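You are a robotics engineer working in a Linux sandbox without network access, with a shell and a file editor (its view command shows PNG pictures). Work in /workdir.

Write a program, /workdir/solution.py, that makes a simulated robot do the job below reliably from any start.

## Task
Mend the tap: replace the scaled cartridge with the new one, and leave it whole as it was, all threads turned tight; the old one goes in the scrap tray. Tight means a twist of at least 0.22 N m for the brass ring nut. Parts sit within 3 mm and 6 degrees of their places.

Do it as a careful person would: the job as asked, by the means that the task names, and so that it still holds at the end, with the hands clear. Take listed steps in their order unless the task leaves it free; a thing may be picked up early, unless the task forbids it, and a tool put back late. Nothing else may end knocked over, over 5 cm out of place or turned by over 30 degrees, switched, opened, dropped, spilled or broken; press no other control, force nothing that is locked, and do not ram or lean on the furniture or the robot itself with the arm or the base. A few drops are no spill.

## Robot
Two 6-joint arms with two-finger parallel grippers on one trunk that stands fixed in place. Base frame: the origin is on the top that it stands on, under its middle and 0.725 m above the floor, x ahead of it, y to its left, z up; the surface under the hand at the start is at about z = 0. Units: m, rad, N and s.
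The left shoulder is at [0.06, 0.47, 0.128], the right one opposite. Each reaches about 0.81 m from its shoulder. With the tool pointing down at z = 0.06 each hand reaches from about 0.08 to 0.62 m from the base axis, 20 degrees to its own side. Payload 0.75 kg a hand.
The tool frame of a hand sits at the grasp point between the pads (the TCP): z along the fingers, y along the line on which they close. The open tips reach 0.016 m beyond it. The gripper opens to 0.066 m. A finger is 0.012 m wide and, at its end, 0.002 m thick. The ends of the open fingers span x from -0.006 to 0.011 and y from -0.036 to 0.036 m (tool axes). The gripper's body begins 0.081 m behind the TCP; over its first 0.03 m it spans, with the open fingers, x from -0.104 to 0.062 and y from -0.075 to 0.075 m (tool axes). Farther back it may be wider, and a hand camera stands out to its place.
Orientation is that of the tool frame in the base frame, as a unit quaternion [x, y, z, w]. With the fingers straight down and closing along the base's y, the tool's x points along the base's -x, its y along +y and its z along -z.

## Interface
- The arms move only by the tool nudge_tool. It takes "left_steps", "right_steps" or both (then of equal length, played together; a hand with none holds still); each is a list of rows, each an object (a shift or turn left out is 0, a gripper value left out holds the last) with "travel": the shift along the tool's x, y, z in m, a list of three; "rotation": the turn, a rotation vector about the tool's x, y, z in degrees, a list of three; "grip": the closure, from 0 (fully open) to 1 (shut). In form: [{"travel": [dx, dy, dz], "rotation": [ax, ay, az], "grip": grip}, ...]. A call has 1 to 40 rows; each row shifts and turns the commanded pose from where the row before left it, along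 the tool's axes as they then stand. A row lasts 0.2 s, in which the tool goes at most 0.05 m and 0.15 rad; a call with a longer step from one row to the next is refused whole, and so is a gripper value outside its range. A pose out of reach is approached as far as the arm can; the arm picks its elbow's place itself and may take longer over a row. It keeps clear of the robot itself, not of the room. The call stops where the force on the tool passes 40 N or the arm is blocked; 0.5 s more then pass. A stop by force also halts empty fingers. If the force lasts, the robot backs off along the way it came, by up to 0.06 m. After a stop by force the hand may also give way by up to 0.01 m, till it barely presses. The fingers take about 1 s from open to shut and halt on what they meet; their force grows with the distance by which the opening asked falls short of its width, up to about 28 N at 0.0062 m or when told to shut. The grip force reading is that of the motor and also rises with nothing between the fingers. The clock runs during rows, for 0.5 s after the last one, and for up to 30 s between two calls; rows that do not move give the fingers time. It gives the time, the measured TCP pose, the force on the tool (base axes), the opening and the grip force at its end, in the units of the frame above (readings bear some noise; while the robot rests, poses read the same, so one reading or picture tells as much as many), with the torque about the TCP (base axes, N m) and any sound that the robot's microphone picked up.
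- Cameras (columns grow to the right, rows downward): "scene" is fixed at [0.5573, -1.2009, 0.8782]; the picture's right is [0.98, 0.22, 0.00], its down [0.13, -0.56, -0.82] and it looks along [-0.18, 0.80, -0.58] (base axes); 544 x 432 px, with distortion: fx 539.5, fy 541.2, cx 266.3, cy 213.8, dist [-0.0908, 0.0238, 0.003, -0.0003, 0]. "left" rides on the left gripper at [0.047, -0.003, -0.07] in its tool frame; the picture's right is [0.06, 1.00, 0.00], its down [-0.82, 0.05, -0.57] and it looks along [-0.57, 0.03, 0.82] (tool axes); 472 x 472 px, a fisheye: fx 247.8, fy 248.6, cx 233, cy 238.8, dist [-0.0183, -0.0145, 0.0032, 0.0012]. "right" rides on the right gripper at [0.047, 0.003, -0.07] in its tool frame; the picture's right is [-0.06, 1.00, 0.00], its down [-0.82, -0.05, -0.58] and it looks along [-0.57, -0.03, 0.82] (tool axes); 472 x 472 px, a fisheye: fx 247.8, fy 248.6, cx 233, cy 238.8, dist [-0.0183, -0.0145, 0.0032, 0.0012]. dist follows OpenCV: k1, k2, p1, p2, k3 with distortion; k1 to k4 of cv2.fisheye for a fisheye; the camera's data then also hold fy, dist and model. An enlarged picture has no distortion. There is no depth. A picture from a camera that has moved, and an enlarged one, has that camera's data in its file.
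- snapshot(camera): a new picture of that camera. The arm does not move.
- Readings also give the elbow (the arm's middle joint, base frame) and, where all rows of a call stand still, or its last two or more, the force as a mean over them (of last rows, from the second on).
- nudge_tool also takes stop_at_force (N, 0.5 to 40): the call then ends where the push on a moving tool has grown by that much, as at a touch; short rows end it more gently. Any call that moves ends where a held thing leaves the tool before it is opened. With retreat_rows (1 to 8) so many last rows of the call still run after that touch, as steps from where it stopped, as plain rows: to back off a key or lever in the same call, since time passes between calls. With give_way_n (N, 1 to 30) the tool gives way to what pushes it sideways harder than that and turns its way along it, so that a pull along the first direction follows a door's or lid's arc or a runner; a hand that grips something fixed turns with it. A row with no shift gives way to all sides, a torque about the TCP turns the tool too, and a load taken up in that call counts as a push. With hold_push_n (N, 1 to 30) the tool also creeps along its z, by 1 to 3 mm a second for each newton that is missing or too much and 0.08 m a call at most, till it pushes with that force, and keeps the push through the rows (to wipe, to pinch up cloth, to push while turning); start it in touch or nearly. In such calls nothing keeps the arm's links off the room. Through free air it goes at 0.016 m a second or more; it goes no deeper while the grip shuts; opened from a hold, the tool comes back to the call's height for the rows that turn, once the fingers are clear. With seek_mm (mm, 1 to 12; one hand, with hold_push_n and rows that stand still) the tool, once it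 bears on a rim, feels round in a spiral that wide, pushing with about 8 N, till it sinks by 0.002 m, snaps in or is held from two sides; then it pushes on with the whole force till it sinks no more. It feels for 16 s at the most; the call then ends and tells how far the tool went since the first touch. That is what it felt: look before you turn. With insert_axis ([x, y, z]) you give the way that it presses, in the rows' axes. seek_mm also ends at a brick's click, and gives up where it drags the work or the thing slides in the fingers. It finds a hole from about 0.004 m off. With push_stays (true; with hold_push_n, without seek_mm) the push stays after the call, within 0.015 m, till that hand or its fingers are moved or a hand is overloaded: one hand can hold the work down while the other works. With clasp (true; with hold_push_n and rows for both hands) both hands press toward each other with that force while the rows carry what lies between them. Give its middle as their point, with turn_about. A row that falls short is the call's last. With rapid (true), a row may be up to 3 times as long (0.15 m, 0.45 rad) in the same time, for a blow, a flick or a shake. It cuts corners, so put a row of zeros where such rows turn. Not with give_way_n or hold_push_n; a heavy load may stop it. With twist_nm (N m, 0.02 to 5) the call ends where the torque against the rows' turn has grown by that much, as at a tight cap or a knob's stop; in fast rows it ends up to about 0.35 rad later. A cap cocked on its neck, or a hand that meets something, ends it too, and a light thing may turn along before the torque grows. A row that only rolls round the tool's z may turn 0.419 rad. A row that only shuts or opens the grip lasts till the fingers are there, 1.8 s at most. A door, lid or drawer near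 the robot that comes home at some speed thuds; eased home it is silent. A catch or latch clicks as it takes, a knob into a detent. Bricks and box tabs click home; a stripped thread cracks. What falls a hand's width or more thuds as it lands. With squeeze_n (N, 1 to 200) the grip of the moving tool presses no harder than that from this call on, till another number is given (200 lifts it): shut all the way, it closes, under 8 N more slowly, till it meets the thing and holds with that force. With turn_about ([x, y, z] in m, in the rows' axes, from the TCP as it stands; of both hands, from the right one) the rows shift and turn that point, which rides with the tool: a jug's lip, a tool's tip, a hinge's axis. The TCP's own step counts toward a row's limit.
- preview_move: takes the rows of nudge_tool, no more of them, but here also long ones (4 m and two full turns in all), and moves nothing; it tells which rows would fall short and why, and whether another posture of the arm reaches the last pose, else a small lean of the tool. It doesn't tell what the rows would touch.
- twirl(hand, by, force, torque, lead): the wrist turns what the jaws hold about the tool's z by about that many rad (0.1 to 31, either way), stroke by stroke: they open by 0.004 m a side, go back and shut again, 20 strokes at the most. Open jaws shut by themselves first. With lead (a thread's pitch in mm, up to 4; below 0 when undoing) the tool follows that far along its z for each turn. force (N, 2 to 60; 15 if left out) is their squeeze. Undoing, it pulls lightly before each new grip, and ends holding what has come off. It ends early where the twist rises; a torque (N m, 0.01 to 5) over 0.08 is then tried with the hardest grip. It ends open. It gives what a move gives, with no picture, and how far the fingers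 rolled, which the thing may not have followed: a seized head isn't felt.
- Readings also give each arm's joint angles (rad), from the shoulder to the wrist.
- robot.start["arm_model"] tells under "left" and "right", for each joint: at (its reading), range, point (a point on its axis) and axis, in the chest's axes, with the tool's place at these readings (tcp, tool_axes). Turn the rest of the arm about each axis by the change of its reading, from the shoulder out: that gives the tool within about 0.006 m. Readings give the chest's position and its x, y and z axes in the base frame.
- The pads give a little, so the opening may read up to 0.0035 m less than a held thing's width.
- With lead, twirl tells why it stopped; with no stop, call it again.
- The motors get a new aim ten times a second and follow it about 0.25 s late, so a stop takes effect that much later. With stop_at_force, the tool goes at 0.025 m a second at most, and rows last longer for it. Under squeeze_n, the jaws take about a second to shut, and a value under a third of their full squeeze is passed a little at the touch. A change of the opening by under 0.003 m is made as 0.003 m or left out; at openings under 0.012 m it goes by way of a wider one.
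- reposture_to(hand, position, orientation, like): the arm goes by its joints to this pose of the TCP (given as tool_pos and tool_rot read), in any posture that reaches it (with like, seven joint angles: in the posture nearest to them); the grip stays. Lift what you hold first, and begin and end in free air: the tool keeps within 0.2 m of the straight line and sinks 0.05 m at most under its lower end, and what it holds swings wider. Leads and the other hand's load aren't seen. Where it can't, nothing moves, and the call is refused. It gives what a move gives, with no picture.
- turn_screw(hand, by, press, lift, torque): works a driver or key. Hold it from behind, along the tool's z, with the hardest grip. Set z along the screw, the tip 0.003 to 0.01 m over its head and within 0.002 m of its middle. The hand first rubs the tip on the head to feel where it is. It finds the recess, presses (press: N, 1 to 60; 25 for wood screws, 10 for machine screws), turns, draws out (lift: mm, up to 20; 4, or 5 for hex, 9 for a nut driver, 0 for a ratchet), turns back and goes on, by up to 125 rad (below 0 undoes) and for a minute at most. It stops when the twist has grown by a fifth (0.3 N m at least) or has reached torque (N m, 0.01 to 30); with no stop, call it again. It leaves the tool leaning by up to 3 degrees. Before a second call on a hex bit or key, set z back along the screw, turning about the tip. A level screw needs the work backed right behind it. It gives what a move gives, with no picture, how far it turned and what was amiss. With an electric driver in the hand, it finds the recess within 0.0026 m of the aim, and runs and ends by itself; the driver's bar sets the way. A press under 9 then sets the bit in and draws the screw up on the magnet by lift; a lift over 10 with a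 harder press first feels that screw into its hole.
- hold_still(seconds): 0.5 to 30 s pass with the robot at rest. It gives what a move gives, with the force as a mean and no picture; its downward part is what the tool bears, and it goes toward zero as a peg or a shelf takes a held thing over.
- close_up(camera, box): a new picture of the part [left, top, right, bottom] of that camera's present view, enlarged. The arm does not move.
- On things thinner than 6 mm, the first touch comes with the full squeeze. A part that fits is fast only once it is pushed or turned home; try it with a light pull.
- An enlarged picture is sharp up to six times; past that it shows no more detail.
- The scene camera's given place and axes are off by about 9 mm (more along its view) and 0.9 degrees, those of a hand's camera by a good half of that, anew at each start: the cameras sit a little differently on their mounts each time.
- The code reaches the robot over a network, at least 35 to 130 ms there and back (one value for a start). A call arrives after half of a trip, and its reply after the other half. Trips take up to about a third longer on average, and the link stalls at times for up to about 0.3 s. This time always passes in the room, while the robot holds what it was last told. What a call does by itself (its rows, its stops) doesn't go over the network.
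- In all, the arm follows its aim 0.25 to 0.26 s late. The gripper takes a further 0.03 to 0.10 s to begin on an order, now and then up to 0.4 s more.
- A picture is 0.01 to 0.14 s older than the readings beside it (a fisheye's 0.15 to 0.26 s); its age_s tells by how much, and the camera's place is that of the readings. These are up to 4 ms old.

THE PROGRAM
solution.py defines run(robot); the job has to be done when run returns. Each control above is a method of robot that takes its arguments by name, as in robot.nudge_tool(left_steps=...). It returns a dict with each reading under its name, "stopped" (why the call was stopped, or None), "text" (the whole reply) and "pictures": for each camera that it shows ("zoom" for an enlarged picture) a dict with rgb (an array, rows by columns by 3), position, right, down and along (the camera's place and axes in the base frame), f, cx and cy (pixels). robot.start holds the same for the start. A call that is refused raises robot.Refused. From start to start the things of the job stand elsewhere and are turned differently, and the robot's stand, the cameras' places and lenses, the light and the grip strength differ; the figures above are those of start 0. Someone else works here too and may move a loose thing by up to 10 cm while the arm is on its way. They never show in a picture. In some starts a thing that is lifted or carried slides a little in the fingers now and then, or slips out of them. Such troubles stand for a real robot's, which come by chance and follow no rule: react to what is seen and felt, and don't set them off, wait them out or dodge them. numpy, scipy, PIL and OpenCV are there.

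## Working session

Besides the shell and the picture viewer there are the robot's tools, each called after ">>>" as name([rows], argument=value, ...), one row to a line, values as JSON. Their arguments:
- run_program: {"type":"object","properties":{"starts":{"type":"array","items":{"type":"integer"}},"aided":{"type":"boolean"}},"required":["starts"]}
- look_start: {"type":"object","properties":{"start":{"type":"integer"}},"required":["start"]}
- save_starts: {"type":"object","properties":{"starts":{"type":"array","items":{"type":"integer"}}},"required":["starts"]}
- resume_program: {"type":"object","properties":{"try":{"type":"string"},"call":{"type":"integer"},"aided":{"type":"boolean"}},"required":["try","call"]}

Start 0 reads:
time_s: 0.0
left_tool_pos: [0.2857, 0.5519, 0.3237]
left_tool_rot: [-0.001, 1.0, -0.002, -0.008]
left_ft_force: [-0.6, -0.2, 0.2]
left_ft_torque: [0.01, 0.03, -0.02]
left_finger_gap: 0.066
left_grasp_force: 0.2
left_joint angles: [-0.346, -0.333, 0.0, 1.592, -0.002, 1.901, -0.346]
left_elbow: [0.0213, 0.4559, 0.431]
right_tool_pos: [0.2917, -0.3006, 0.3551]
right_tool_rot: [-0.001, 1.0, -0.005, -0.008]
right_ft_force: [0.3, -0.5, 0.5]
right_ft_torque: [0.02, 0.01, 0.01]
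right_finger_gap: 0.066
right_grasp_force: 0.0
right_joint angles: [0.63, -0.143, 0.0, 1.297, 0.002, 2.007, 0.628]
right_elbow: [0.073, -0.4599, 0.433]
chest position: [0.0, -0.0, 0.1279]
chest axes: [[1.0, 0.0004, 0.0], [-0.0004, 1.0, 0.0], [0.0, 0.0, 1.0]]
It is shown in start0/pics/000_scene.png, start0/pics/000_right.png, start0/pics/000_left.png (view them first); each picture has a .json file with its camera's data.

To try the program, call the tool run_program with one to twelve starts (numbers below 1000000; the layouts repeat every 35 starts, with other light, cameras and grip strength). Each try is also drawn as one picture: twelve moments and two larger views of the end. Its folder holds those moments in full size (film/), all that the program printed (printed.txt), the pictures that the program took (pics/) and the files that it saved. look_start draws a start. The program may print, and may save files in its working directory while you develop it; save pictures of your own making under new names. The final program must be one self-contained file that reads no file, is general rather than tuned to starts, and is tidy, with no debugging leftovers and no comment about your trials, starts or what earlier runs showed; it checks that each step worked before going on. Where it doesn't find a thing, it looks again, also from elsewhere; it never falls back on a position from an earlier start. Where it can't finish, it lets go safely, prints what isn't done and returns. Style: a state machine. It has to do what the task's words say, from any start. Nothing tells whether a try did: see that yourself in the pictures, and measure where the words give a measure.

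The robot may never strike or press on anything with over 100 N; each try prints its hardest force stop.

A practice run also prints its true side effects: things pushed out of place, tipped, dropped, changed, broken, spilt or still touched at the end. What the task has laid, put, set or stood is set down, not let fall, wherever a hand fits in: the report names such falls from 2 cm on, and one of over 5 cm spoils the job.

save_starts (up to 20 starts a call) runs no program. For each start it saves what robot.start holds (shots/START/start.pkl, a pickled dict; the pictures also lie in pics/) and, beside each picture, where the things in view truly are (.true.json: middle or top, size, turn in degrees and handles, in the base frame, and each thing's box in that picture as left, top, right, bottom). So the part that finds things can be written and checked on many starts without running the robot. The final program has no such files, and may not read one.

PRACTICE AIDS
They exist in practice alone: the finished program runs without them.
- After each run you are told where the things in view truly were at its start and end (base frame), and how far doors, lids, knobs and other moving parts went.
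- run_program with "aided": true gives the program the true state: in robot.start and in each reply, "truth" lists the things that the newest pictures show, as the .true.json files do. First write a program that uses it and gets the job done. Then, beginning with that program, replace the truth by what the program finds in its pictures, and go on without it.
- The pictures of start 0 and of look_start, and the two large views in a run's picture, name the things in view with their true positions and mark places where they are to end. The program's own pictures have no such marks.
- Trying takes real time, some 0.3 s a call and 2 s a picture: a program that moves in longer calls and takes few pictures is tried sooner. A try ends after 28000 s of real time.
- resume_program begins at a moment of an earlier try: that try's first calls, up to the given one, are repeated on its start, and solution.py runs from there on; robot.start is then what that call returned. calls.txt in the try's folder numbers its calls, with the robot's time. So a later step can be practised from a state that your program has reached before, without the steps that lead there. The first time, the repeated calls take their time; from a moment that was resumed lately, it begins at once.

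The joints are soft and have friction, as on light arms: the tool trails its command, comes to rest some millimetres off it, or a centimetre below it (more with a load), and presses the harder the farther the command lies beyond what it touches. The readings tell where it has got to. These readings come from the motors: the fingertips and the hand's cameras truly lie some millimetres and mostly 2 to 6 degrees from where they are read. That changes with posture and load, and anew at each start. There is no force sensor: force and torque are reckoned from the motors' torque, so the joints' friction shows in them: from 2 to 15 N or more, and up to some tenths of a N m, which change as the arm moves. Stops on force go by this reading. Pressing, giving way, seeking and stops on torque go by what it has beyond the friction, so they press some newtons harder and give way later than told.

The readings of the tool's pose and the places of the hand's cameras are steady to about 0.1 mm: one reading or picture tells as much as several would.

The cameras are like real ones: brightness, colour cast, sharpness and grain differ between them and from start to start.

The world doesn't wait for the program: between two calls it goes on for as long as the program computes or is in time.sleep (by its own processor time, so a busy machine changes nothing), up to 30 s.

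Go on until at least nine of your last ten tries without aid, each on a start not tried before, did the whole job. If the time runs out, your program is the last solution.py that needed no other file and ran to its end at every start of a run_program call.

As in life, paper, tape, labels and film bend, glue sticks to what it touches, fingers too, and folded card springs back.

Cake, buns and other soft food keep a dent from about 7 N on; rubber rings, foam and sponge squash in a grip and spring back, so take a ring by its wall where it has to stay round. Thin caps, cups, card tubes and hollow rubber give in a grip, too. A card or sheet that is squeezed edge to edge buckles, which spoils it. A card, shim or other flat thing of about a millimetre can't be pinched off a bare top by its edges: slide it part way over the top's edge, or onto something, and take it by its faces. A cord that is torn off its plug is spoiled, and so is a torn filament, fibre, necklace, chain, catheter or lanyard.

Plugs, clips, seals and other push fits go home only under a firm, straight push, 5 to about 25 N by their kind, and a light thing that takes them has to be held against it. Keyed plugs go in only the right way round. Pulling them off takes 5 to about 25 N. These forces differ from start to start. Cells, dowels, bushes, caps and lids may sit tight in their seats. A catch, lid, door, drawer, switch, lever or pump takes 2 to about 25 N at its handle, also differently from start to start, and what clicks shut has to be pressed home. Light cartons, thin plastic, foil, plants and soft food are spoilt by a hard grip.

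```bash
cd /workdir; ls -laR . | head -50; cat start0/pics/*.json; nproc; free -g; python3 -c "import cv2, scipy, numpy; print(cv2.__version__, scipy.__version__, numpy.__version__)"
```

```text
.:
total 16
drwxr-xr-x  4 agent agent 4096 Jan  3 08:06 .
drwxr-xr-x 22 root  root  4096 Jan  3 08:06 ..
drwxr-xr-x  2 agent agent 4096 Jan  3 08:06 pics
drwxr-xr-x  3 agent agent 4096 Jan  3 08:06 start0

./pics:
total 8
drwxr-xr-x 2 agent agent 4096 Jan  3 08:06 .
drwxr-xr-x 4 agent agent 4096 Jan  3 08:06 ..

./start0:
total 12
drwxr-xr-x 3 agent agent 4096 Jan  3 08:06 .
drwxr-xr-x 4 agent agent 4096 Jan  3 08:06 ..
drwxr-xr-x 2 agent agent 4096 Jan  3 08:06 pics

./start0/pics:
total 996
drwxr-xr-x 2 agent agent   4096 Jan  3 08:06 .
drwxr-xr-x 3 agent agent   4096 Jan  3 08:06 ..
-rw-r--r-- 1 agent agent    274 Jan  1  1970 000_left.json
-rw-r--r-- 1 agent agent 275090 Jan  1  1970 000_left.png
-rw-r--r-- 1 agent agent    277 Jan  1  1970 000_right.json
-rw-r--r-- 1 agent agent 311845 Jan  1  1970 000_right.png
-rw-r--r-- 1 agent agent    276 Jan  1  1970 000_scene.json
-rw-r--r-- 1 agent agent 404114 Jan  1  1970 000_scene.png
{"position": [0.2383, 0.5481, 0.3943], "right": [-0.062, 0.9981, -0.0022], "down": [0.8263, 0.0525, 0.5608], "along": [0.5598, 0.0329, -0.828], "f": 247.8, "cx": 233.0, "cy": 238.8, "fy": 248.6, "dist": [-0.0183, -0.0145, 0.0032, 0.0012], "model": "fisheye", "age_s": 0.244}{"position": [0.2451, -0.2979, 0.4263], "right": [0.0573, 0.9983, -0.0108], "down": [0.826, -0.0413, 0.5621], "along": [0.5608, -0.0412, -0.8269], "f": 247.8, "cx": 233.0, "cy": 238.8, "fy": 248.6, "dist": [-0.0183, -0.0145, 0.0032, 0.0012], "model": "fisheye", "age_s": 0.211}{"position": [0.5573, -1.2009, 0.8782], "right": [0.9756, 0.2196, 0.0], "down": [0.1268, -0.5633, -0.8164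], "along": [-0.1793, 0.7965, -0.5774], "f": 539.5, "cx": 266.3, "cy": 213.8, "fy": 541.2, "dist": [-0.0908, 0.0238, 0.003, -0.0003, 0], "model": "radial", "age_s": 0.045}2
               total        used        free      shared  buff/cache   available
Mem:               3           0           3           0           0           3
Swap:              0           0           0
4.12.0 1.16.1 2.3.5
```

View /workdir/start0/pics/000_scene.png

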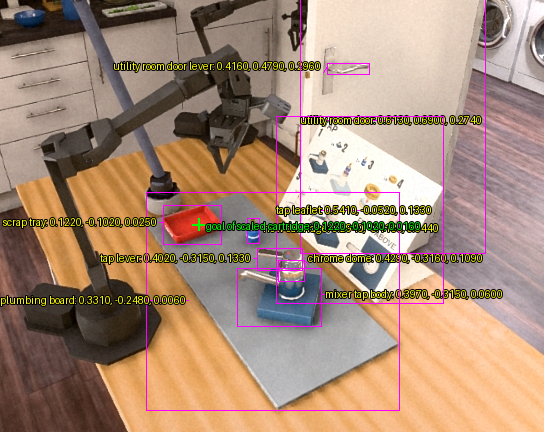

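View /workdir/start0/pics/000_right.png

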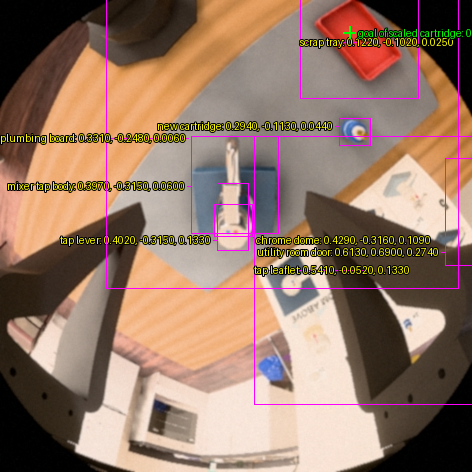

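View /workdir/start0/pics/000_left.png

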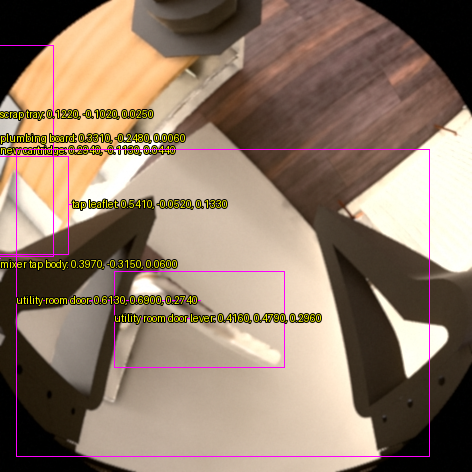

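>>> save_starts(starts=[0,1,2,3,4,5,6,7,8,9,10,11,12,13,14,15,16,17,18,19])

```text
shots/0: start.pkl, pics/000_scene.true.json, pics/000_right.true.json, pics/000_left.true.json
shots/1: start.pkl, pics/000_scene.true.json, pics/000_right.true.json, pics/000_left.true.json
shots/2: start.pkl, pics/000_scene.true.json, pics/000_right.true.json, pics/000_left.true.json
shots/3: start.pkl, pics/000_scene.true.json, pics/000_right.true.json, pics/000_left.true.json
shots/4: start.pkl, pics/000_scene.true.json, pics/000_right.true.json, pics/000_left.true.json
shots/5: start.pkl, pics/000_scene.true.json, pics/000_right.true.json, pics/000_left.true.json
shots/6: start.pkl, pics/000_scene.true.json, pics/000_right.true.json, pics/000_left.true.json
shots/7: start.pkl, pics/000_scene.true.json, pics/000_right.true.json, pics/000_left.true.json
shots/8: start.pkl, pics/000_scene.true.json, pics/000_right.true.json, pics/000_left.true.json
shots/9: start.pkl, pics/000_scene.true.json, pics/000_right.true.json, pics/000_left.true.json
shots/10: start.pkl, pics/000_scene.true.json, pics/000_right.true.json, pics/000_left.true.json
shots/11: start.pkl, pics/000_scene.true.json, pics/000_right.true.json, pics/000_left.true.json
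shots/12: start.pkl, pics/000_scene.true.json, pics/000_right.true.json, pics/000_left.true.json
shots/13: start.pkl, pics/000_scene.true.json, pics/000_right.true.json, pics/000_left.true.json
shots/14: start.pkl, pics/000_scene.true.json, pics/000_right.true.json, pics/000_left.true.json
shots/15: start.pkl, pics/000_scene.true.json, pics/000_right.true.json, pics/000_left.true.json
shots/16: start.pkl, pics/000_scene.true.json, pics/000_right.true.json, pics/000_left.true.json
shots/17: start.pkl, pics/000_scene.true.json, pics/000_right.true.json, pics/000_left.true.json
shots/18: start.pkl, pics/000_scene.true.json, pics/000_right.true.json, pics/000_left.true.json
shots/19: start.pkl, pics/000_scene.true.json, pics/000_right.true.json, pics/000_left.true.json
```

```bash
cd /workdir; ls -R shots | head -40; cat shots/0/pics/*scene.true.json
```

```text
shots:
0
1
10
11
12
13
14
15
16
17
18
19
2
3
4
5
6
7
8
9

shots/0:
pics
start.pkl

shots/0/pics:
000_left.json
000_left.png
000_left.true.json
000_right.json
000_right.png
000_right.true.json
000_scene.json
000_scene.png
000_scene.true.json

shots/1:
pics
start.pkl
{"time_s": 0.0, "things": [{"name": "mixer tap body", "centre": [0.397, -0.315, 0.06], "size": [0.14, 0.183, 0.095], "yaw": -90.0, "tilt": 0, "foot_top_z": [0.012, 0.107], "box": [237, 268, 321, 326]}, {"name": "new cartridge", "centre": [0.294, -0.113, 0.044], "size": [0.035, 0.035, 0.063], "yaw": 10.0, "tilt": 0, "foot_top_z": [0.012, 0.075], "box": [247, 218, 259, 243]}, {"name": "chrome dome", "centre": [0.429, -0.316, 0.109], "size": [0.056, 0.056, 0.023], "yaw": -90.0, "tilt": 0, "foot_top_z": [0.097, 0.12], "box": [278, 260, 304, 281]}, {"name": "tap lever", "centre": [0.402, -0.315, 0.133], "size": [0.042, 0.096, 0.024], "yaw": -90.0, "tilt": 0,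 "foot_top_z": [0.121, 0.145], "box": [257, 248, 302, 270]}, {"name": "scrap tray", "top": [0.122, -0.102, 0.016], "size": [0.094, 0.124], "yaw": -46.0}, {"name": "utility room door lever", "centre": [0.416, 0.479, 0.296], "handles": [[0.38, 0.554, 0.297]], "moves": "turns", "axis": [-0.73, 0.68, 0.0], "pivot": [0.374, 0.464, 0.295], "now": -0.0, "shut_open": [0.0, 40.0], "box": [327, 63, 369, 74]}, {"name": "plumbing board", "centre": [0.331, -0.248, 0.006], "size": [0.68, 0.3, 0.012], "yaw": -46.0, "tilt": 0, "foot_top_z": [0.0, 0.012], "box": [146, 192, 399, 410]}, {"name": "utility room door", "centre": [0.613, 0.69, 0.274], "handles": [[0.369, 0.545, 0.253]], "moves": "turns", "axis": [0.0, 0.0, -1.0], "pivot": [0.862, 0.993, 0.275], "now": 88.0, "shut_open": [0.0, 100.0], "box": [300, -16, 485, 253]}, {"name": "scrap tray", "centre": [0.122, -0.102, 0.025], "size": [0.1, 0.13, 0.025], "yaw": -46.0, "tilt": 0, "foot_top_z": [0.012, 0.037], "box": [163, 205, 221, 244]}, {"name": "tap leaflet", "centre": [0.541, -0.052, 0.133], "size": [0.42, 0.193, 0.265], "yaw": -45.0, "tilt": 0, "foot_top_z": [0.0, 0.265], "box": [276, 116, 443, 303]}]}
```

>>> save_starts(starts=[20,21,22,23,24,25,26,27,28,29,30,31,32,33,34])

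```text
shots/20: start.pkl, pics/000_scene.true.json, pics/000_right.true.json, pics/000_left.true.json
shots/21: start.pkl, pics/000_scene.true.json, pics/000_right.true.json, pics/000_left.true.json
shots/22: start.pkl, pics/000_scene.true.json, pics/000_right.true.json, pics/000_left.true.json
shots/23: start.pkl, pics/000_scene.true.json, pics/000_right.true.json, pics/000_left.true.json
shots/24: start.pkl, pics/000_scene.true.json, pics/000_right.true.json, pics/000_left.true.json
shots/25: start.pkl, pics/000_scene.true.json, pics/000_right.true.json, pics/000_left.true.json
shots/26: start.pkl, pics/000_scene.true.json, pics/000_right.true.json, pics/000_left.true.json
shots/27: start.pkl, pics/000_scene.true.json, pics/000_right.true.json, pics/000_left.true.json
shots/28: start.pkl, pics/000_scene.true.json, pics/000_right.true.json, pics/000_left.true.json
shots/29: start.pkl, pics/000_scene.true.json, pics/000_right.true.json, pics/000_left.true.json
shots/30: start.pkl, pics/000_scene.true.json, pics/000_right.true.json, pics/000_left.true.json
shots/31: start.pkl, pics/000_scene.true.json, pics/000_right.true.json, pics/000_left.true.json
shots/32: start.pkl, pics/000_scene.true.json, pics/000_right.true.json, pics/000_left.true.json
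shots/33: start.pkl, pics/000_scene.true.json, pics/000_right.true.json, pics/000_left.true.json
shots/34: start.pkl, pics/000_scene.true.json, pics/000_right.true.json, pics/000_left.true.json
```

```bash
cd /workdir; mkdir -p tools; cat > tools/summ.py <<'E'
import json,pickle,numpy as np,cv2
np.set_printoptions(precision=3,suppress=True)
ims=[]
for s in range(35):
    st=pickle.load(open(f'shots/{s}/start.pkl','rb'))
    T={}
    for c in ['scene','left','right']:
        for t in json.load(open(f'shots/{s}/pics/000_{c}.true.json'))['things']:
            if 'centre' in t: T[t['name']]=t
    g=lambda n:(T[n]['centre'],T[n].get('yaw')) if n in T else None
    print(s,'dome',g('chrome dome'),'lev',g('tap lever')[1],'new',g('new cartridge'),'tray',g('scrap tray'),'board',g('plumbing board'),'leaf',g('tap leaflet'))
    print('    ',[ (n) for n in T if n not in ['chrome dome','tap lever','new cartridge','scrap tray','plumbing board','tap leaflet','mixer tap body']], st['left_tool_pos'],st['right_tool_pos'],st['pictures']['scene']['position'], T['mixer tap body']['size'],T['tap lever']['size'],T['new cartridge']['size'])
    ims.append(st['pictures']['scene']['rgb'])
print(st.keys()); print(st['arm_model']); print(st['text']); print({k:v for k,v in st['pictures']['left'].items() if k!='rgb'})
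for k in range(3):
    sub=ims[k*12:k*12+12]
    while len(sub)<12: sub.append(np.zeros_like(ims[0]))
    cv2.imwrite(f'pics/m{k}.png',np.vstack([np.hstack(sub[i*4:i*4+4]) for i in range(3)])[:,:,::-1])
E
python3 tools/summ.py
```

```text
0 dome ([0.429, -0.316, 0.109], -90.0) lev -90.0 new ([0.294, -0.113, 0.044], 10.0) tray ([0.122, -0.102, 0.025], -46.0) board ([0.331, -0.248, 0.006], -46.0) leaf ([0.541, -0.052, 0.133], -45.0)
     ['utility room door lever', 'utility room door'] [0.2857, 0.5519, 0.3237] [0.2917, -0.3006, 0.3551] [ 0.557 -1.201  0.878] [0.14, 0.183, 0.095] [0.042, 0.096, 0.024] [0.035, 0.035, 0.063]
1 dome ([0.311, -0.241, 0.109], -36.0) lev -36.0 new ([0.23, -0.156, 0.044], 83.0) tray None board ([0.306, -0.259, 0.006], -45.0) leaf None
     ['utility room door lever', 'utility room door'] [0.2853, 0.5515, 0.3234] [0.3, -0.4208, 0.3489] [-0.584  0.019  0.806] [0.14, 0.183, 0.095] [0.042, 0.096, 0.024] [0.035, 0.035, 0.063]
2 dome ([0.286, -0.223, 0.109], -92.0) lev -92.0 new ([0.365, 0.022, 0.044], -145.0) tray None board ([0.301, -0.184, 0.006], -87.0) leaf ([0.587, -0.138, 0.133], -89.0)
     [] [0.3961, 0.4696, 0.2875] [0.3902, -0.4301, 0.2943] [-0.162 -0.52   0.854] [0.14, 0.183, 0.095] [0.042, 0.096, 0.024] [0.035, 0.035, 0.063]
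3 dome ([0.349, -0.265, 0.109], -31.0) lev -31.0 new ([0.239, -0.12, 0.044], 62.0) tray ([0.127, -0.18, 0.025], -40.0) board ([0.35, -0.303, 0.006], -40.0) leaf None
     ['utility room door lever', 'utility room door'] [0.2861, 0.5513, 0.3238] [0.2726, -0.4074, 0.3707] [-1.26   0.39   1.075] [0.14, 0.183, 0.095] [0.042, 0.096, 0.024] [0.035, 0.035, 0.063]
4 dome ([0.275, -0.138, 0.109], -91.0) lev -91.0 new ([0.28, 0.03, 0.044], 42.0) tray None board ([0.276, -0.053, 0.006], -89.0) leaf ([0.55, -0.12, 0.133], -90.0)
     [] [0.3002, 0.471, 0.3277] [0.2832, -0.2123, 0.3336] [-0.418 -0.649  1.054] [0.14, 0.183, 0.095] [0.042, 0.096, 0.024] [0.035, 0.035, 0.063]
5 dome ([0.312, -0.071, 0.109], -124.0) lev -124.0 new ([0.351, 0.123, 0.044], 178.0) tray ([0.233, 0.157, 0.025], -109.0) board ([0.308, -0.004, 0.006], -89.0) leaf ([0.6, 0.04, 0.133], -89.0)
     [] [0.2712, 0.1013, 0.2931] [0.2568, -0.1316, 0.2945] [0.002 0.099 0.973] [0.14, 0.183, 0.095] [0.042, 0.096, 0.024] [0.035, 0.035, 0.063]
6 dome ([0.332, -0.197, 0.109], -86.0) lev -86.0 new ([0.353, -0.03, 0.044], 20.0) tray None board ([0.297, -0.176, 0.006], -86.0) leaf ([0.587, -0.159, 0.133], -91.0)
     [] [0.3961, 0.47, 0.2882] [0.34, -0.3482, 0.2953] [-0.451  0.834  0.956] [0.14, 0.183, 0.095] [0.042, 0.096, 0.024] [0.035, 0.035, 0.063]
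7 dome ([0.358, -0.356, 0.109], -17.0) lev -17.0 new ([0.247, -0.1, 0.044], 133.0) tray None board ([0.347, -0.284, 0.006], -39.0) leaf None
     ['utility room door lever', 'utility room door'] [0.2856, 0.5517, 0.3238] [0.3711, -0.4221, 0.2951] [-0.702  0.063  1.221] [0.14, 0.183, 0.095] [0.042, 0.096, 0.024] [0.035, 0.035, 0.063]
8 dome ([0.353, -0.112, 0.109], -108.0) lev -108.0 new ([0.346, 0.07, 0.044], -173.0) tray ([0.215, 0.108, 0.025], -91.0) board ([0.309, -0.079, 0.006], -88.0) leaf ([0.587, -0.065, 0.133], -90.0)
     [] [0.2754, 0.0867, 0.2932] [0.2871, -0.208, 0.2942] [-0.318 -0.606  0.351] [0.14, 0.183, 0.095] [0.042, 0.096, 0.024] [0.035, 0.035, 0.063]
9 dome ([0.284, -0.257, 0.109], -103.0) lev -103.0 new ([0.297, -0.114, 0.044], -52.0) tray None board ([0.32, -0.182, 0.006], -88.0) leaf ([0.595, -0.15, 0.133], -90.0)
     [] [0.3961, 0.4713, 0.2875] [0.3208, -0.361, 0.2948] [-0.234  0.636  0.713] [0.14, 0.183, 0.095] [0.042, 0.096, 0.024] [0.035, 0.035, 0.063]
10 dome ([0.316, -0.252, 0.109], -64.0) lev -64.0 new ([0.378, -0.065, 0.044], -159.0) tray None board ([0.3, -0.17, 0.006], -87.0) leaf ([0.597, -0.119, 0.133], -89.0)
     [] [0.3963, 0.4682, 0.2887] [0.303, -0.3637, 0.2952] [-0.268  0.595  0.728] [0.14, 0.183, 0.095] [0.042, 0.096, 0.024] [0.035, 0.035, 0.063]
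11 dome ([0.254, -0.287, 0.109], -40.0) lev -40.0 new ([0.259, -0.093, 0.044], 173.0) tray ([0.1, -0.123, 0.025], -46.0) board ([0.31, -0.267, 0.006], -46.0) leaf ([0.506, -0.039, 0.133], -51.0)
     ['utility room door lever', 'utility room door'] [0.2856, 0.5513, 0.3239] [0.3097, -0.3213, 0.2952] [ 0.051 -1.317  1.386] [0.14, 0.183, 0.095] [0.042, 0.096, 0.024] [0.035, 0.035, 0.063]
12 dome ([0.359, -0.084, 0.109], -71.0) lev -71.0 new ([0.379, 0.077, 0.044], -97.0) tray ([0.235, 0.097, 0.025], -114.0) board ([0.307, -0.076, 0.006], -88.0) leaf ([0.591, -0.031, 0.133], -93.0)
     [] [0.2708, 0.1009, 0.2928] [0.2592, -0.1263, 0.2935] [-0.571 -0.766  0.451] [0.14, 0.183, 0.095] [0.042, 0.096, 0.024] [0.035, 0.035, 0.063]
13 dome ([0.387, -0.285, 0.109], -97.0) lev -97.0 new ([0.283, -0.133, 0.044], -124.0) tray None board ([0.333, -0.276, 0.006], -50.0) leaf None
     ['utility room door lever', 'utility room door'] [0.2856, 0.5519, 0.3236] [0.3133, -0.4296, 0.2955] [-1.587  0.461  1.435] [0.14, 0.183, 0.095] [0.042, 0.096, 0.024] [0.035, 0.035, 0.063]
14 dome ([0.336, -0.147, 0.109], -68.0) lev -68.0 new ([0.335, -0.015, 0.044], -108.0) tray ([0.264, 0.107, 0.025], -89.0) board ([0.318, -0.142, 0.006], -89.0) leaf ([0.596, -0.172, 0.133], -91.0)
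     [] [0.396, 0.4684, 0.2883] [0.2761, -0.2218, 0.2945] [-0.04   0.57   0.958] [0.14, 0.183, 0.095] [0.042, 0.096, 0.024] [0.035, 0.035, 0.063]
15 dome ([0.36, -0.251, 0.109], -62.0) lev -62.0 new ([0.219, -0.143, 0.044], 22.0) tray ([0.107, -0.12, 0.025], -47.0) board ([0.315, -0.267, 0.006], -47.0) leaf ([0.454, 0.024, 0.133], -48.0)
     ['utility room door lever', 'utility room door'] [0.2855, 0.5511, 0.3233] [0.2854, -0.306, 0.2953] [-0.597  0.149  0.755] [0.14, 0.183, 0.095] [0.042, 0.096, 0.024] [0.035, 0.035, 0.063]
16 dome ([0.352, -0.257, 0.109], -66.0) lev -66.0 new ([0.249, -0.086, 0.044], -167.0) tray None board ([0.324, -0.259, 0.006], -45.0) leaf None
     ['utility room door lever', 'utility room door'] [0.2856, 0.5515, 0.3236] [0.3187, -0.4705, 0.2956] [-0.537 -0.055  0.855] [0.14, 0.183, 0.095] [0.042, 0.096, 0.024] [0.035, 0.035, 0.063]
17 dome ([0.401, -0.299, 0.109], -22.0) lev -22.0 new ([0.297, -0.225, 0.044], -74.0) tray ([0.117, -0.149, 0.025], -42.0) board ([0.335, -0.281, 0.006], -42.0) leaf ([0.502, -0.042, 0.133], -46.0)
     ['utility room door lever', 'utility room door'] [0.2855, 0.5515, 0.3236] [0.2974, -0.3443, 0.2951] [ 0.346 -1.439  1.322] [0.14, 0.183, 0.095] [0.042, 0.096, 0.024] [0.035, 0.035, 0.063]
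18 dome ([0.436, -0.32, 0.109], -94.0) lev -94.0 new ([0.253, -0.185, 0.044], -34.0) tray None board ([0.345, -0.253, 0.006], -44.0) leaf None
     ['utility room door lever', 'utility room door'] [0.2853, 0.5518, 0.3235] [0.3038, -0.4702, 0.2957] [-0.711  0.181  0.427] [0.14, 0.183, 0.095] [0.042, 0.096, 0.024] [0.035, 0.035, 0.063]
19 dome ([0.396, -0.303, 0.109], -59.0) lev -59.0 new ([0.257, -0.081, 0.044], 135.0) tray ([0.127, -0.117, 0.025], -50.0) board ([0.325, -0.277, 0.006], -50.0) leaf None
     ['utility room door lever', 'utility room door'] [0.2858, 0.5511, 0.3236] [0.2712, -0.3189, 0.3595] [ 0.437 -0.937  1.251] [0.14, 0.183, 0.095] [0.042, 0.096, 0.024] [0.035, 0.035, 0.063]
20 dome ([0.345, -0.319, 0.109], -21.0) lev -21.0 new ([0.379, -0.154, 0.044], 11.0) tray ([0.165, -0.164, 0.025], -98.0) board ([0.359, -0.271, 0.006], -48.0) leaf None
     ['utility room door lever', 'utility room door'] [0.2849, 0.5521, 0.3233] [0.2683, -0.4013, 0.367] [ 0.251 -0.931  1.242] [0.14, 0.183, 0.095] [0.042, 0.096, 0.024] [0.035, 0.035, 0.063]
21 dome ([0.325, -0.058, 0.109], -49.0) lev -49.0 new ([0.348, 0.114, 0.044], 84.0) tray ([0.2, 0.155, 0.025], -81.0) board ([0.292, -0.001, 0.006], -88.0) leaf ([0.584, -0.101, 0.133], -92.0)
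     [] [0.2589, 0.1287, 0.2934] [0.3095, -0.1695, 0.2941] [-0.946  1.394  1.211] [0.14, 0.183, 0.095] [0.042, 0.096, 0.024] [0.035, 0.035, 0.063]
22 dome ([0.357, -0.227, 0.109], -40.0) lev -40.0 new ([0.267, -0.088, 0.044], -106.0) tray ([0.119, -0.118, 0.025], -49.0) board ([0.321, -0.273, 0.006], -49.0) leaf None
     ['utility room door lever', 'utility room door'] [0.2854, 0.5518, 0.3237] [0.248, -0.338, 0.3696] [ 0.33  -1.076  1.03 ] [0.14, 0.183, 0.095] [0.042, 0.096, 0.024] [0.035, 0.035, 0.063]
23 dome ([0.332, -0.262, 0.109], -54.0) lev -54.0 new ([0.238, -0.174, 0.044], -42.0) tray None board ([0.341, -0.268, 0.006], -42.0) leaf None
     ['utility room door lever', 'utility room door'] [0.2855, 0.5513, 0.3233] [0.3413, -0.4509, 0.2948] [-0.908  0.256  0.904] [0.14, 0.183, 0.095] [0.042, 0.096, 0.024] [0.035, 0.035, 0.063]
24 dome ([0.341, -0.271, 0.109], 14.0) lev 14.0 new ([0.25, -0.167, 0.044], -31.0) tray ([0.112, -0.115, 0.025], -44.0) board ([0.327, -0.253, 0.006], -44.0) leaf ([0.566, -0.095, 0.133], -48.0)
     ['utility room door lever', 'utility room door'] [0.2861, 0.5515, 0.3235] [0.2889, -0.3033, 0.2955] [-0.837  0.217  1.001] [0.14, 0.183, 0.095] [0.042, 0.096, 0.024] [0.035, 0.035, 0.063]
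25 dome ([0.304, -0.16, 0.109], -73.0) lev -73.0 new ([0.346, 0.054, 0.044], -7.0) tray None board None leaf None
     [] [0.3961, 0.4682, 0.288] [0.3919, -0.4391, 0.2946] [-0.164  0.516  0.903] [0.14, 0.183, 0.095] [0.042, 0.096, 0.024] [0.035, 0.035, 0.063]
26 dome ([0.381, -0.316, 0.109], -46.0) lev -46.0 new ([0.266, -0.192, 0.044], -51.0) tray ([0.11, -0.103, 0.025], -45.0) board ([0.322, -0.246, 0.006], -45.0) leaf ([0.526, -0.039, 0.133], -46.0)
     ['utility room door lever', 'utility room door'] [0.2859, 0.5514, 0.3235] [0.2941, -0.363, 0.2953] [ 0.392 -1.067  1.069] [0.14, 0.183, 0.095] [0.042, 0.096, 0.024] [0.035, 0.035, 0.063]
27 dome ([0.222, -0.036, 0.109], -93.0) lev -93.0 new ([0.318, 0.092, 0.044], 128.0) tray ([0.182, 0.169, 0.025], -117.0) board ([0.281, -0.013, 0.006], -85.0) leaf ([0.579, -0.078, 0.133], -90.0)
     [] [0.2961, 0.1942, 0.2937] [0.2759, -0.0821, 0.2928] [-0.254 -0.693  1.077] [0.14, 0.183, 0.095] [0.042, 0.096, 0.024] [0.035, 0.035, 0.063]
28 dome ([0.356, -0.063, 0.109], -87.0) lev -87.0 new ([0.369, 0.103, 0.044], -36.0) tray ([0.216, 0.134, 0.025], -68.0) board ([0.294, -0.075, 0.006], -84.0) leaf ([0.595, -0.043, 0.133], -91.0)
     [] [0.2604, 0.1268, 0.3227] [0.2724, -0.0946, 0.2931] [-0.505  0.754  1.389] [0.14, 0.183, 0.095] [0.042, 0.096, 0.024] [0.035, 0.035, 0.063]
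29 dome ([0.293, -0.181, 0.109], -43.0) lev -43.0 new ([0.356, -0.01, 0.044], 38.0) tray None board ([0.312, -0.175, 0.006], -89.0) leaf ([0.6, -0.167, 0.133], -90.0)
     [] [0.396, 0.47, 0.2882] [0.3677, -0.456, 0.2948] [-0.121  0.576  0.853] [0.14, 0.183, 0.095] [0.042, 0.096, 0.024] [0.035, 0.035, 0.063]
30 dome ([0.368, -0.268, 0.109], -23.0) lev -23.0 new ([0.278, -0.084, 0.044], 122.0) tray None board ([0.346, -0.276, 0.006], -48.0) leaf None
     ['utility room door lever', 'utility room door'] [0.2858, 0.5511, 0.3234] [0.3489, -0.4502, 0.3156] [ 0.708 -1.205  0.774] [0.14, 0.183, 0.095] [0.042, 0.096, 0.024] [0.035, 0.035, 0.063]
31 dome ([0.344, -0.295, 0.109], -14.0) lev -14.0 new ([0.305, -0.133, 0.044], -150.0) tray None board ([0.343, -0.27, 0.006], -45.0) leaf None
     ['utility room door lever', 'utility room door'] [0.2853, 0.5516, 0.3232] [0.3696, -0.4421, 0.2947] [-1.149  0.447  1.188] [0.14, 0.183, 0.095] [0.042, 0.096, 0.024] [0.035, 0.035, 0.063]
32 dome ([0.296, -0.13, 0.109], -72.0) lev -72.0 new ([0.376, 0.112, 0.044], -120.0) tray ([0.217, 0.059, 0.025], -175.0) board ([0.306, -0.07, 0.006], -89.0) leaf ([0.595, -0.084, 0.133], -92.0)
     [] [0.3964, 0.4703, 0.2861] [0.3041, -0.1806, 0.2939] [-0.405  0.793  1.067] [0.14, 0.183, 0.095] [0.042, 0.096, 0.024] [0.035, 0.035, 0.063]
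33 dome ([0.393, -0.335, 0.109], -66.0) lev -66.0 new ([0.304, -0.085, 0.044], 74.0) tray None board ([0.335, -0.252, 0.006], -44.0) leaf ([0.533, -0.071, 0.133], -45.0)
     ['utility room door lever', 'utility room door'] [0.2854, 0.5516, 0.3238] [0.3397, -0.3683, 0.3271] [ 0.267 -0.906  0.736] [0.14, 0.183, 0.095] [0.042, 0.096, 0.024] [0.035, 0.035, 0.063]
34 dome ([0.289, -0.161, 0.109], -116.0) lev -116.0 new ([0.354, 0.043, 0.044], -168.0) tray ([0.236, 0.108, 0.025], -20.0) board ([0.302, -0.053, 0.006], -87.0) leaf ([0.597, -0.028, 0.133], -92.0)
     [] [0.3963, 0.4686, 0.2875] [0.2846, -0.2101, 0.2941] [-0.107 -0.494  1.206] [0.14, 0.183, 0.095] [0.042, 0.096, 0.024] [0.035, 0.035, 0.063]
dict_keys(['stopped', 'text', 'time_s', 'left_tool_pos', 'left_tool_rot', 'left_ft_force', 'left_ft_torque', 'left_finger_gap', 'left_grasp_force', 'left_joint angles', 'left_elbow', 'right_tool_pos', 'right_tool_rot', 'right_ft_force', 'right_ft_torque', 'right_finger_gap', 'right_grasp_force', 'right_joint angles', 'right_elbow', 'chest position', 'chest axes', 'pictures', 'arm_model'])
{'left': {'at': [0.00559, -0.04573, 0.00017, 1.42593, -0.00192, 1.78303, 0.00541], 'range': [[-3.05433, 3.05433], [-1.81514, 1.22173], [0.0, 0.0], [0.03491, 3.10669], [-3.05433, 3.05433], [-1.8326, 2.19911], [-3.05433, 3.05433]], 'point': [[0.06, 0.47, -0.048], [0.06, 0.47, 0.0], [0.06, 0.47, 0.0], [0.1058, 0.4697, 0.3024], [0.3022, 0.4687, 0.3403], [0.4004, 0.4681, 0.3593], [0.3981, 0.4683, 0.2545]], 'axis': [[0.0, 0.0, -1.0], [0.0055, 1.0, 0.0], [0.0, 0.0, 0.0], [0.0055, 1.0, 0.0], [-0.9819, 0.0054, -0.1894], [0.0052, 1.0, 0.0019], [0.0218, -0.002, 0.9998]], 'slides': [False, False, False, False, False, False, False], 'tcp': [0.3961, 0.4685, 0.1596], 'tool_axes': [[-0.9998, -0.0011, 0.021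], [-0.0011, 1.0, 0.002], [-0.021, 0.002, -0.9998]]}, 'right': {'at': [0.85818, -0.01449, 0.0, 1.36712, 0.00017, 1.8106, 0.85259], 'range': [[-3.05433, 3.05433], [-1.81514, 1.22173], [0.0, 0.0], [0.03491, 3.10669], [-3.05433, 3.05433], [-1.8326, 2.19911], [-3.05433, 3.05433]], 'point': [[0.06, -0.47, -0.048], [0.06, -0.47, 0.0], [0.06, -0.47, 0.0], [0.0961, -0.4282, 0.3009], [0.2237, -0.2805, 0.3442], [0.2876, -0.2066, 0.3658], [0.2861, -0.2083, 0.2611]], 'axis': [[0.0, 0.0, 1.0], [-0.7567, 0.6538, 0.0], [0.0, 0.0, 0.0], [-0.7567, 0.6538, 0.0], [0.6382, 0.7387, 0.2165], [-0.7567, 0.6537, 0.0002], [-0.0142, -0.0162, -0.9998]], 'slides': [False, False, False, False, False, False, False], 'tcp': [0.2848, -0.2098, 0.1661], 'tool_axes': [[-0.9999, -0.0049, 0.0135], [-0.0051, 0.9999, -0.0161], [-0.0134, -0.0162, -0.9998]]}}
time_s: 0.0
left_tool_pos: [0.3963, 0.4686, 0.2875]
left_tool_rot: [-0.001, 1.0, 0.001, -0.01]
left_ft_force: [0.6, -0.9, 0.0]
left_ft_torque: [-0.03, -0.04, -0.01]
left_finger_gap: 0.0661
left_grasp_force: 0.1
left_joint angles: [0.005, -0.045, 0.0, 1.426, -0.002, 1.784, 0.005]
left_elbow: [0.106, 0.4702, 0.43]
right_tool_pos: [0.2846, -0.2101, 0.2941]
right_tool_rot: [-0.003, 1.0, -0.008, -0.007]
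right_ft_force: [-0.1, 0.3, 0.7]
right_ft_torque: [-0.02, -0.01, -0.03]
right_finger_gap: 0.0661
right_grasp_force: 0.1
right_joint angles: [0.859, -0.014, 0.0, 1.367, 0.0, 1.81, 0.852]
right_elbow: [0.0959, -0.428, 0.429]
chest position: [-0.0001, 0.0, 0.128]
chest axes: [[1.0, -0.0002, 0.0], [0.0002, 1.0, 0.0], [0.0, 0.0, 1.0]]
{'position': array([0.349, 0.465, 0.358]), 'right': array([-0.06 ,  0.998,  0.004]), 'down': array([0.828, 0.048, 0.559]), 'along': array([ 0.558,  0.037, -0.829]), 'f': 247.8, 'cx': 233.0, 'cy': 238.8, 'fy': 248.6, 'dist': array([-0.018, -0.015,  0.003,  0.001]), 'model': 'fisheye', 'age_s': 0.236}
```

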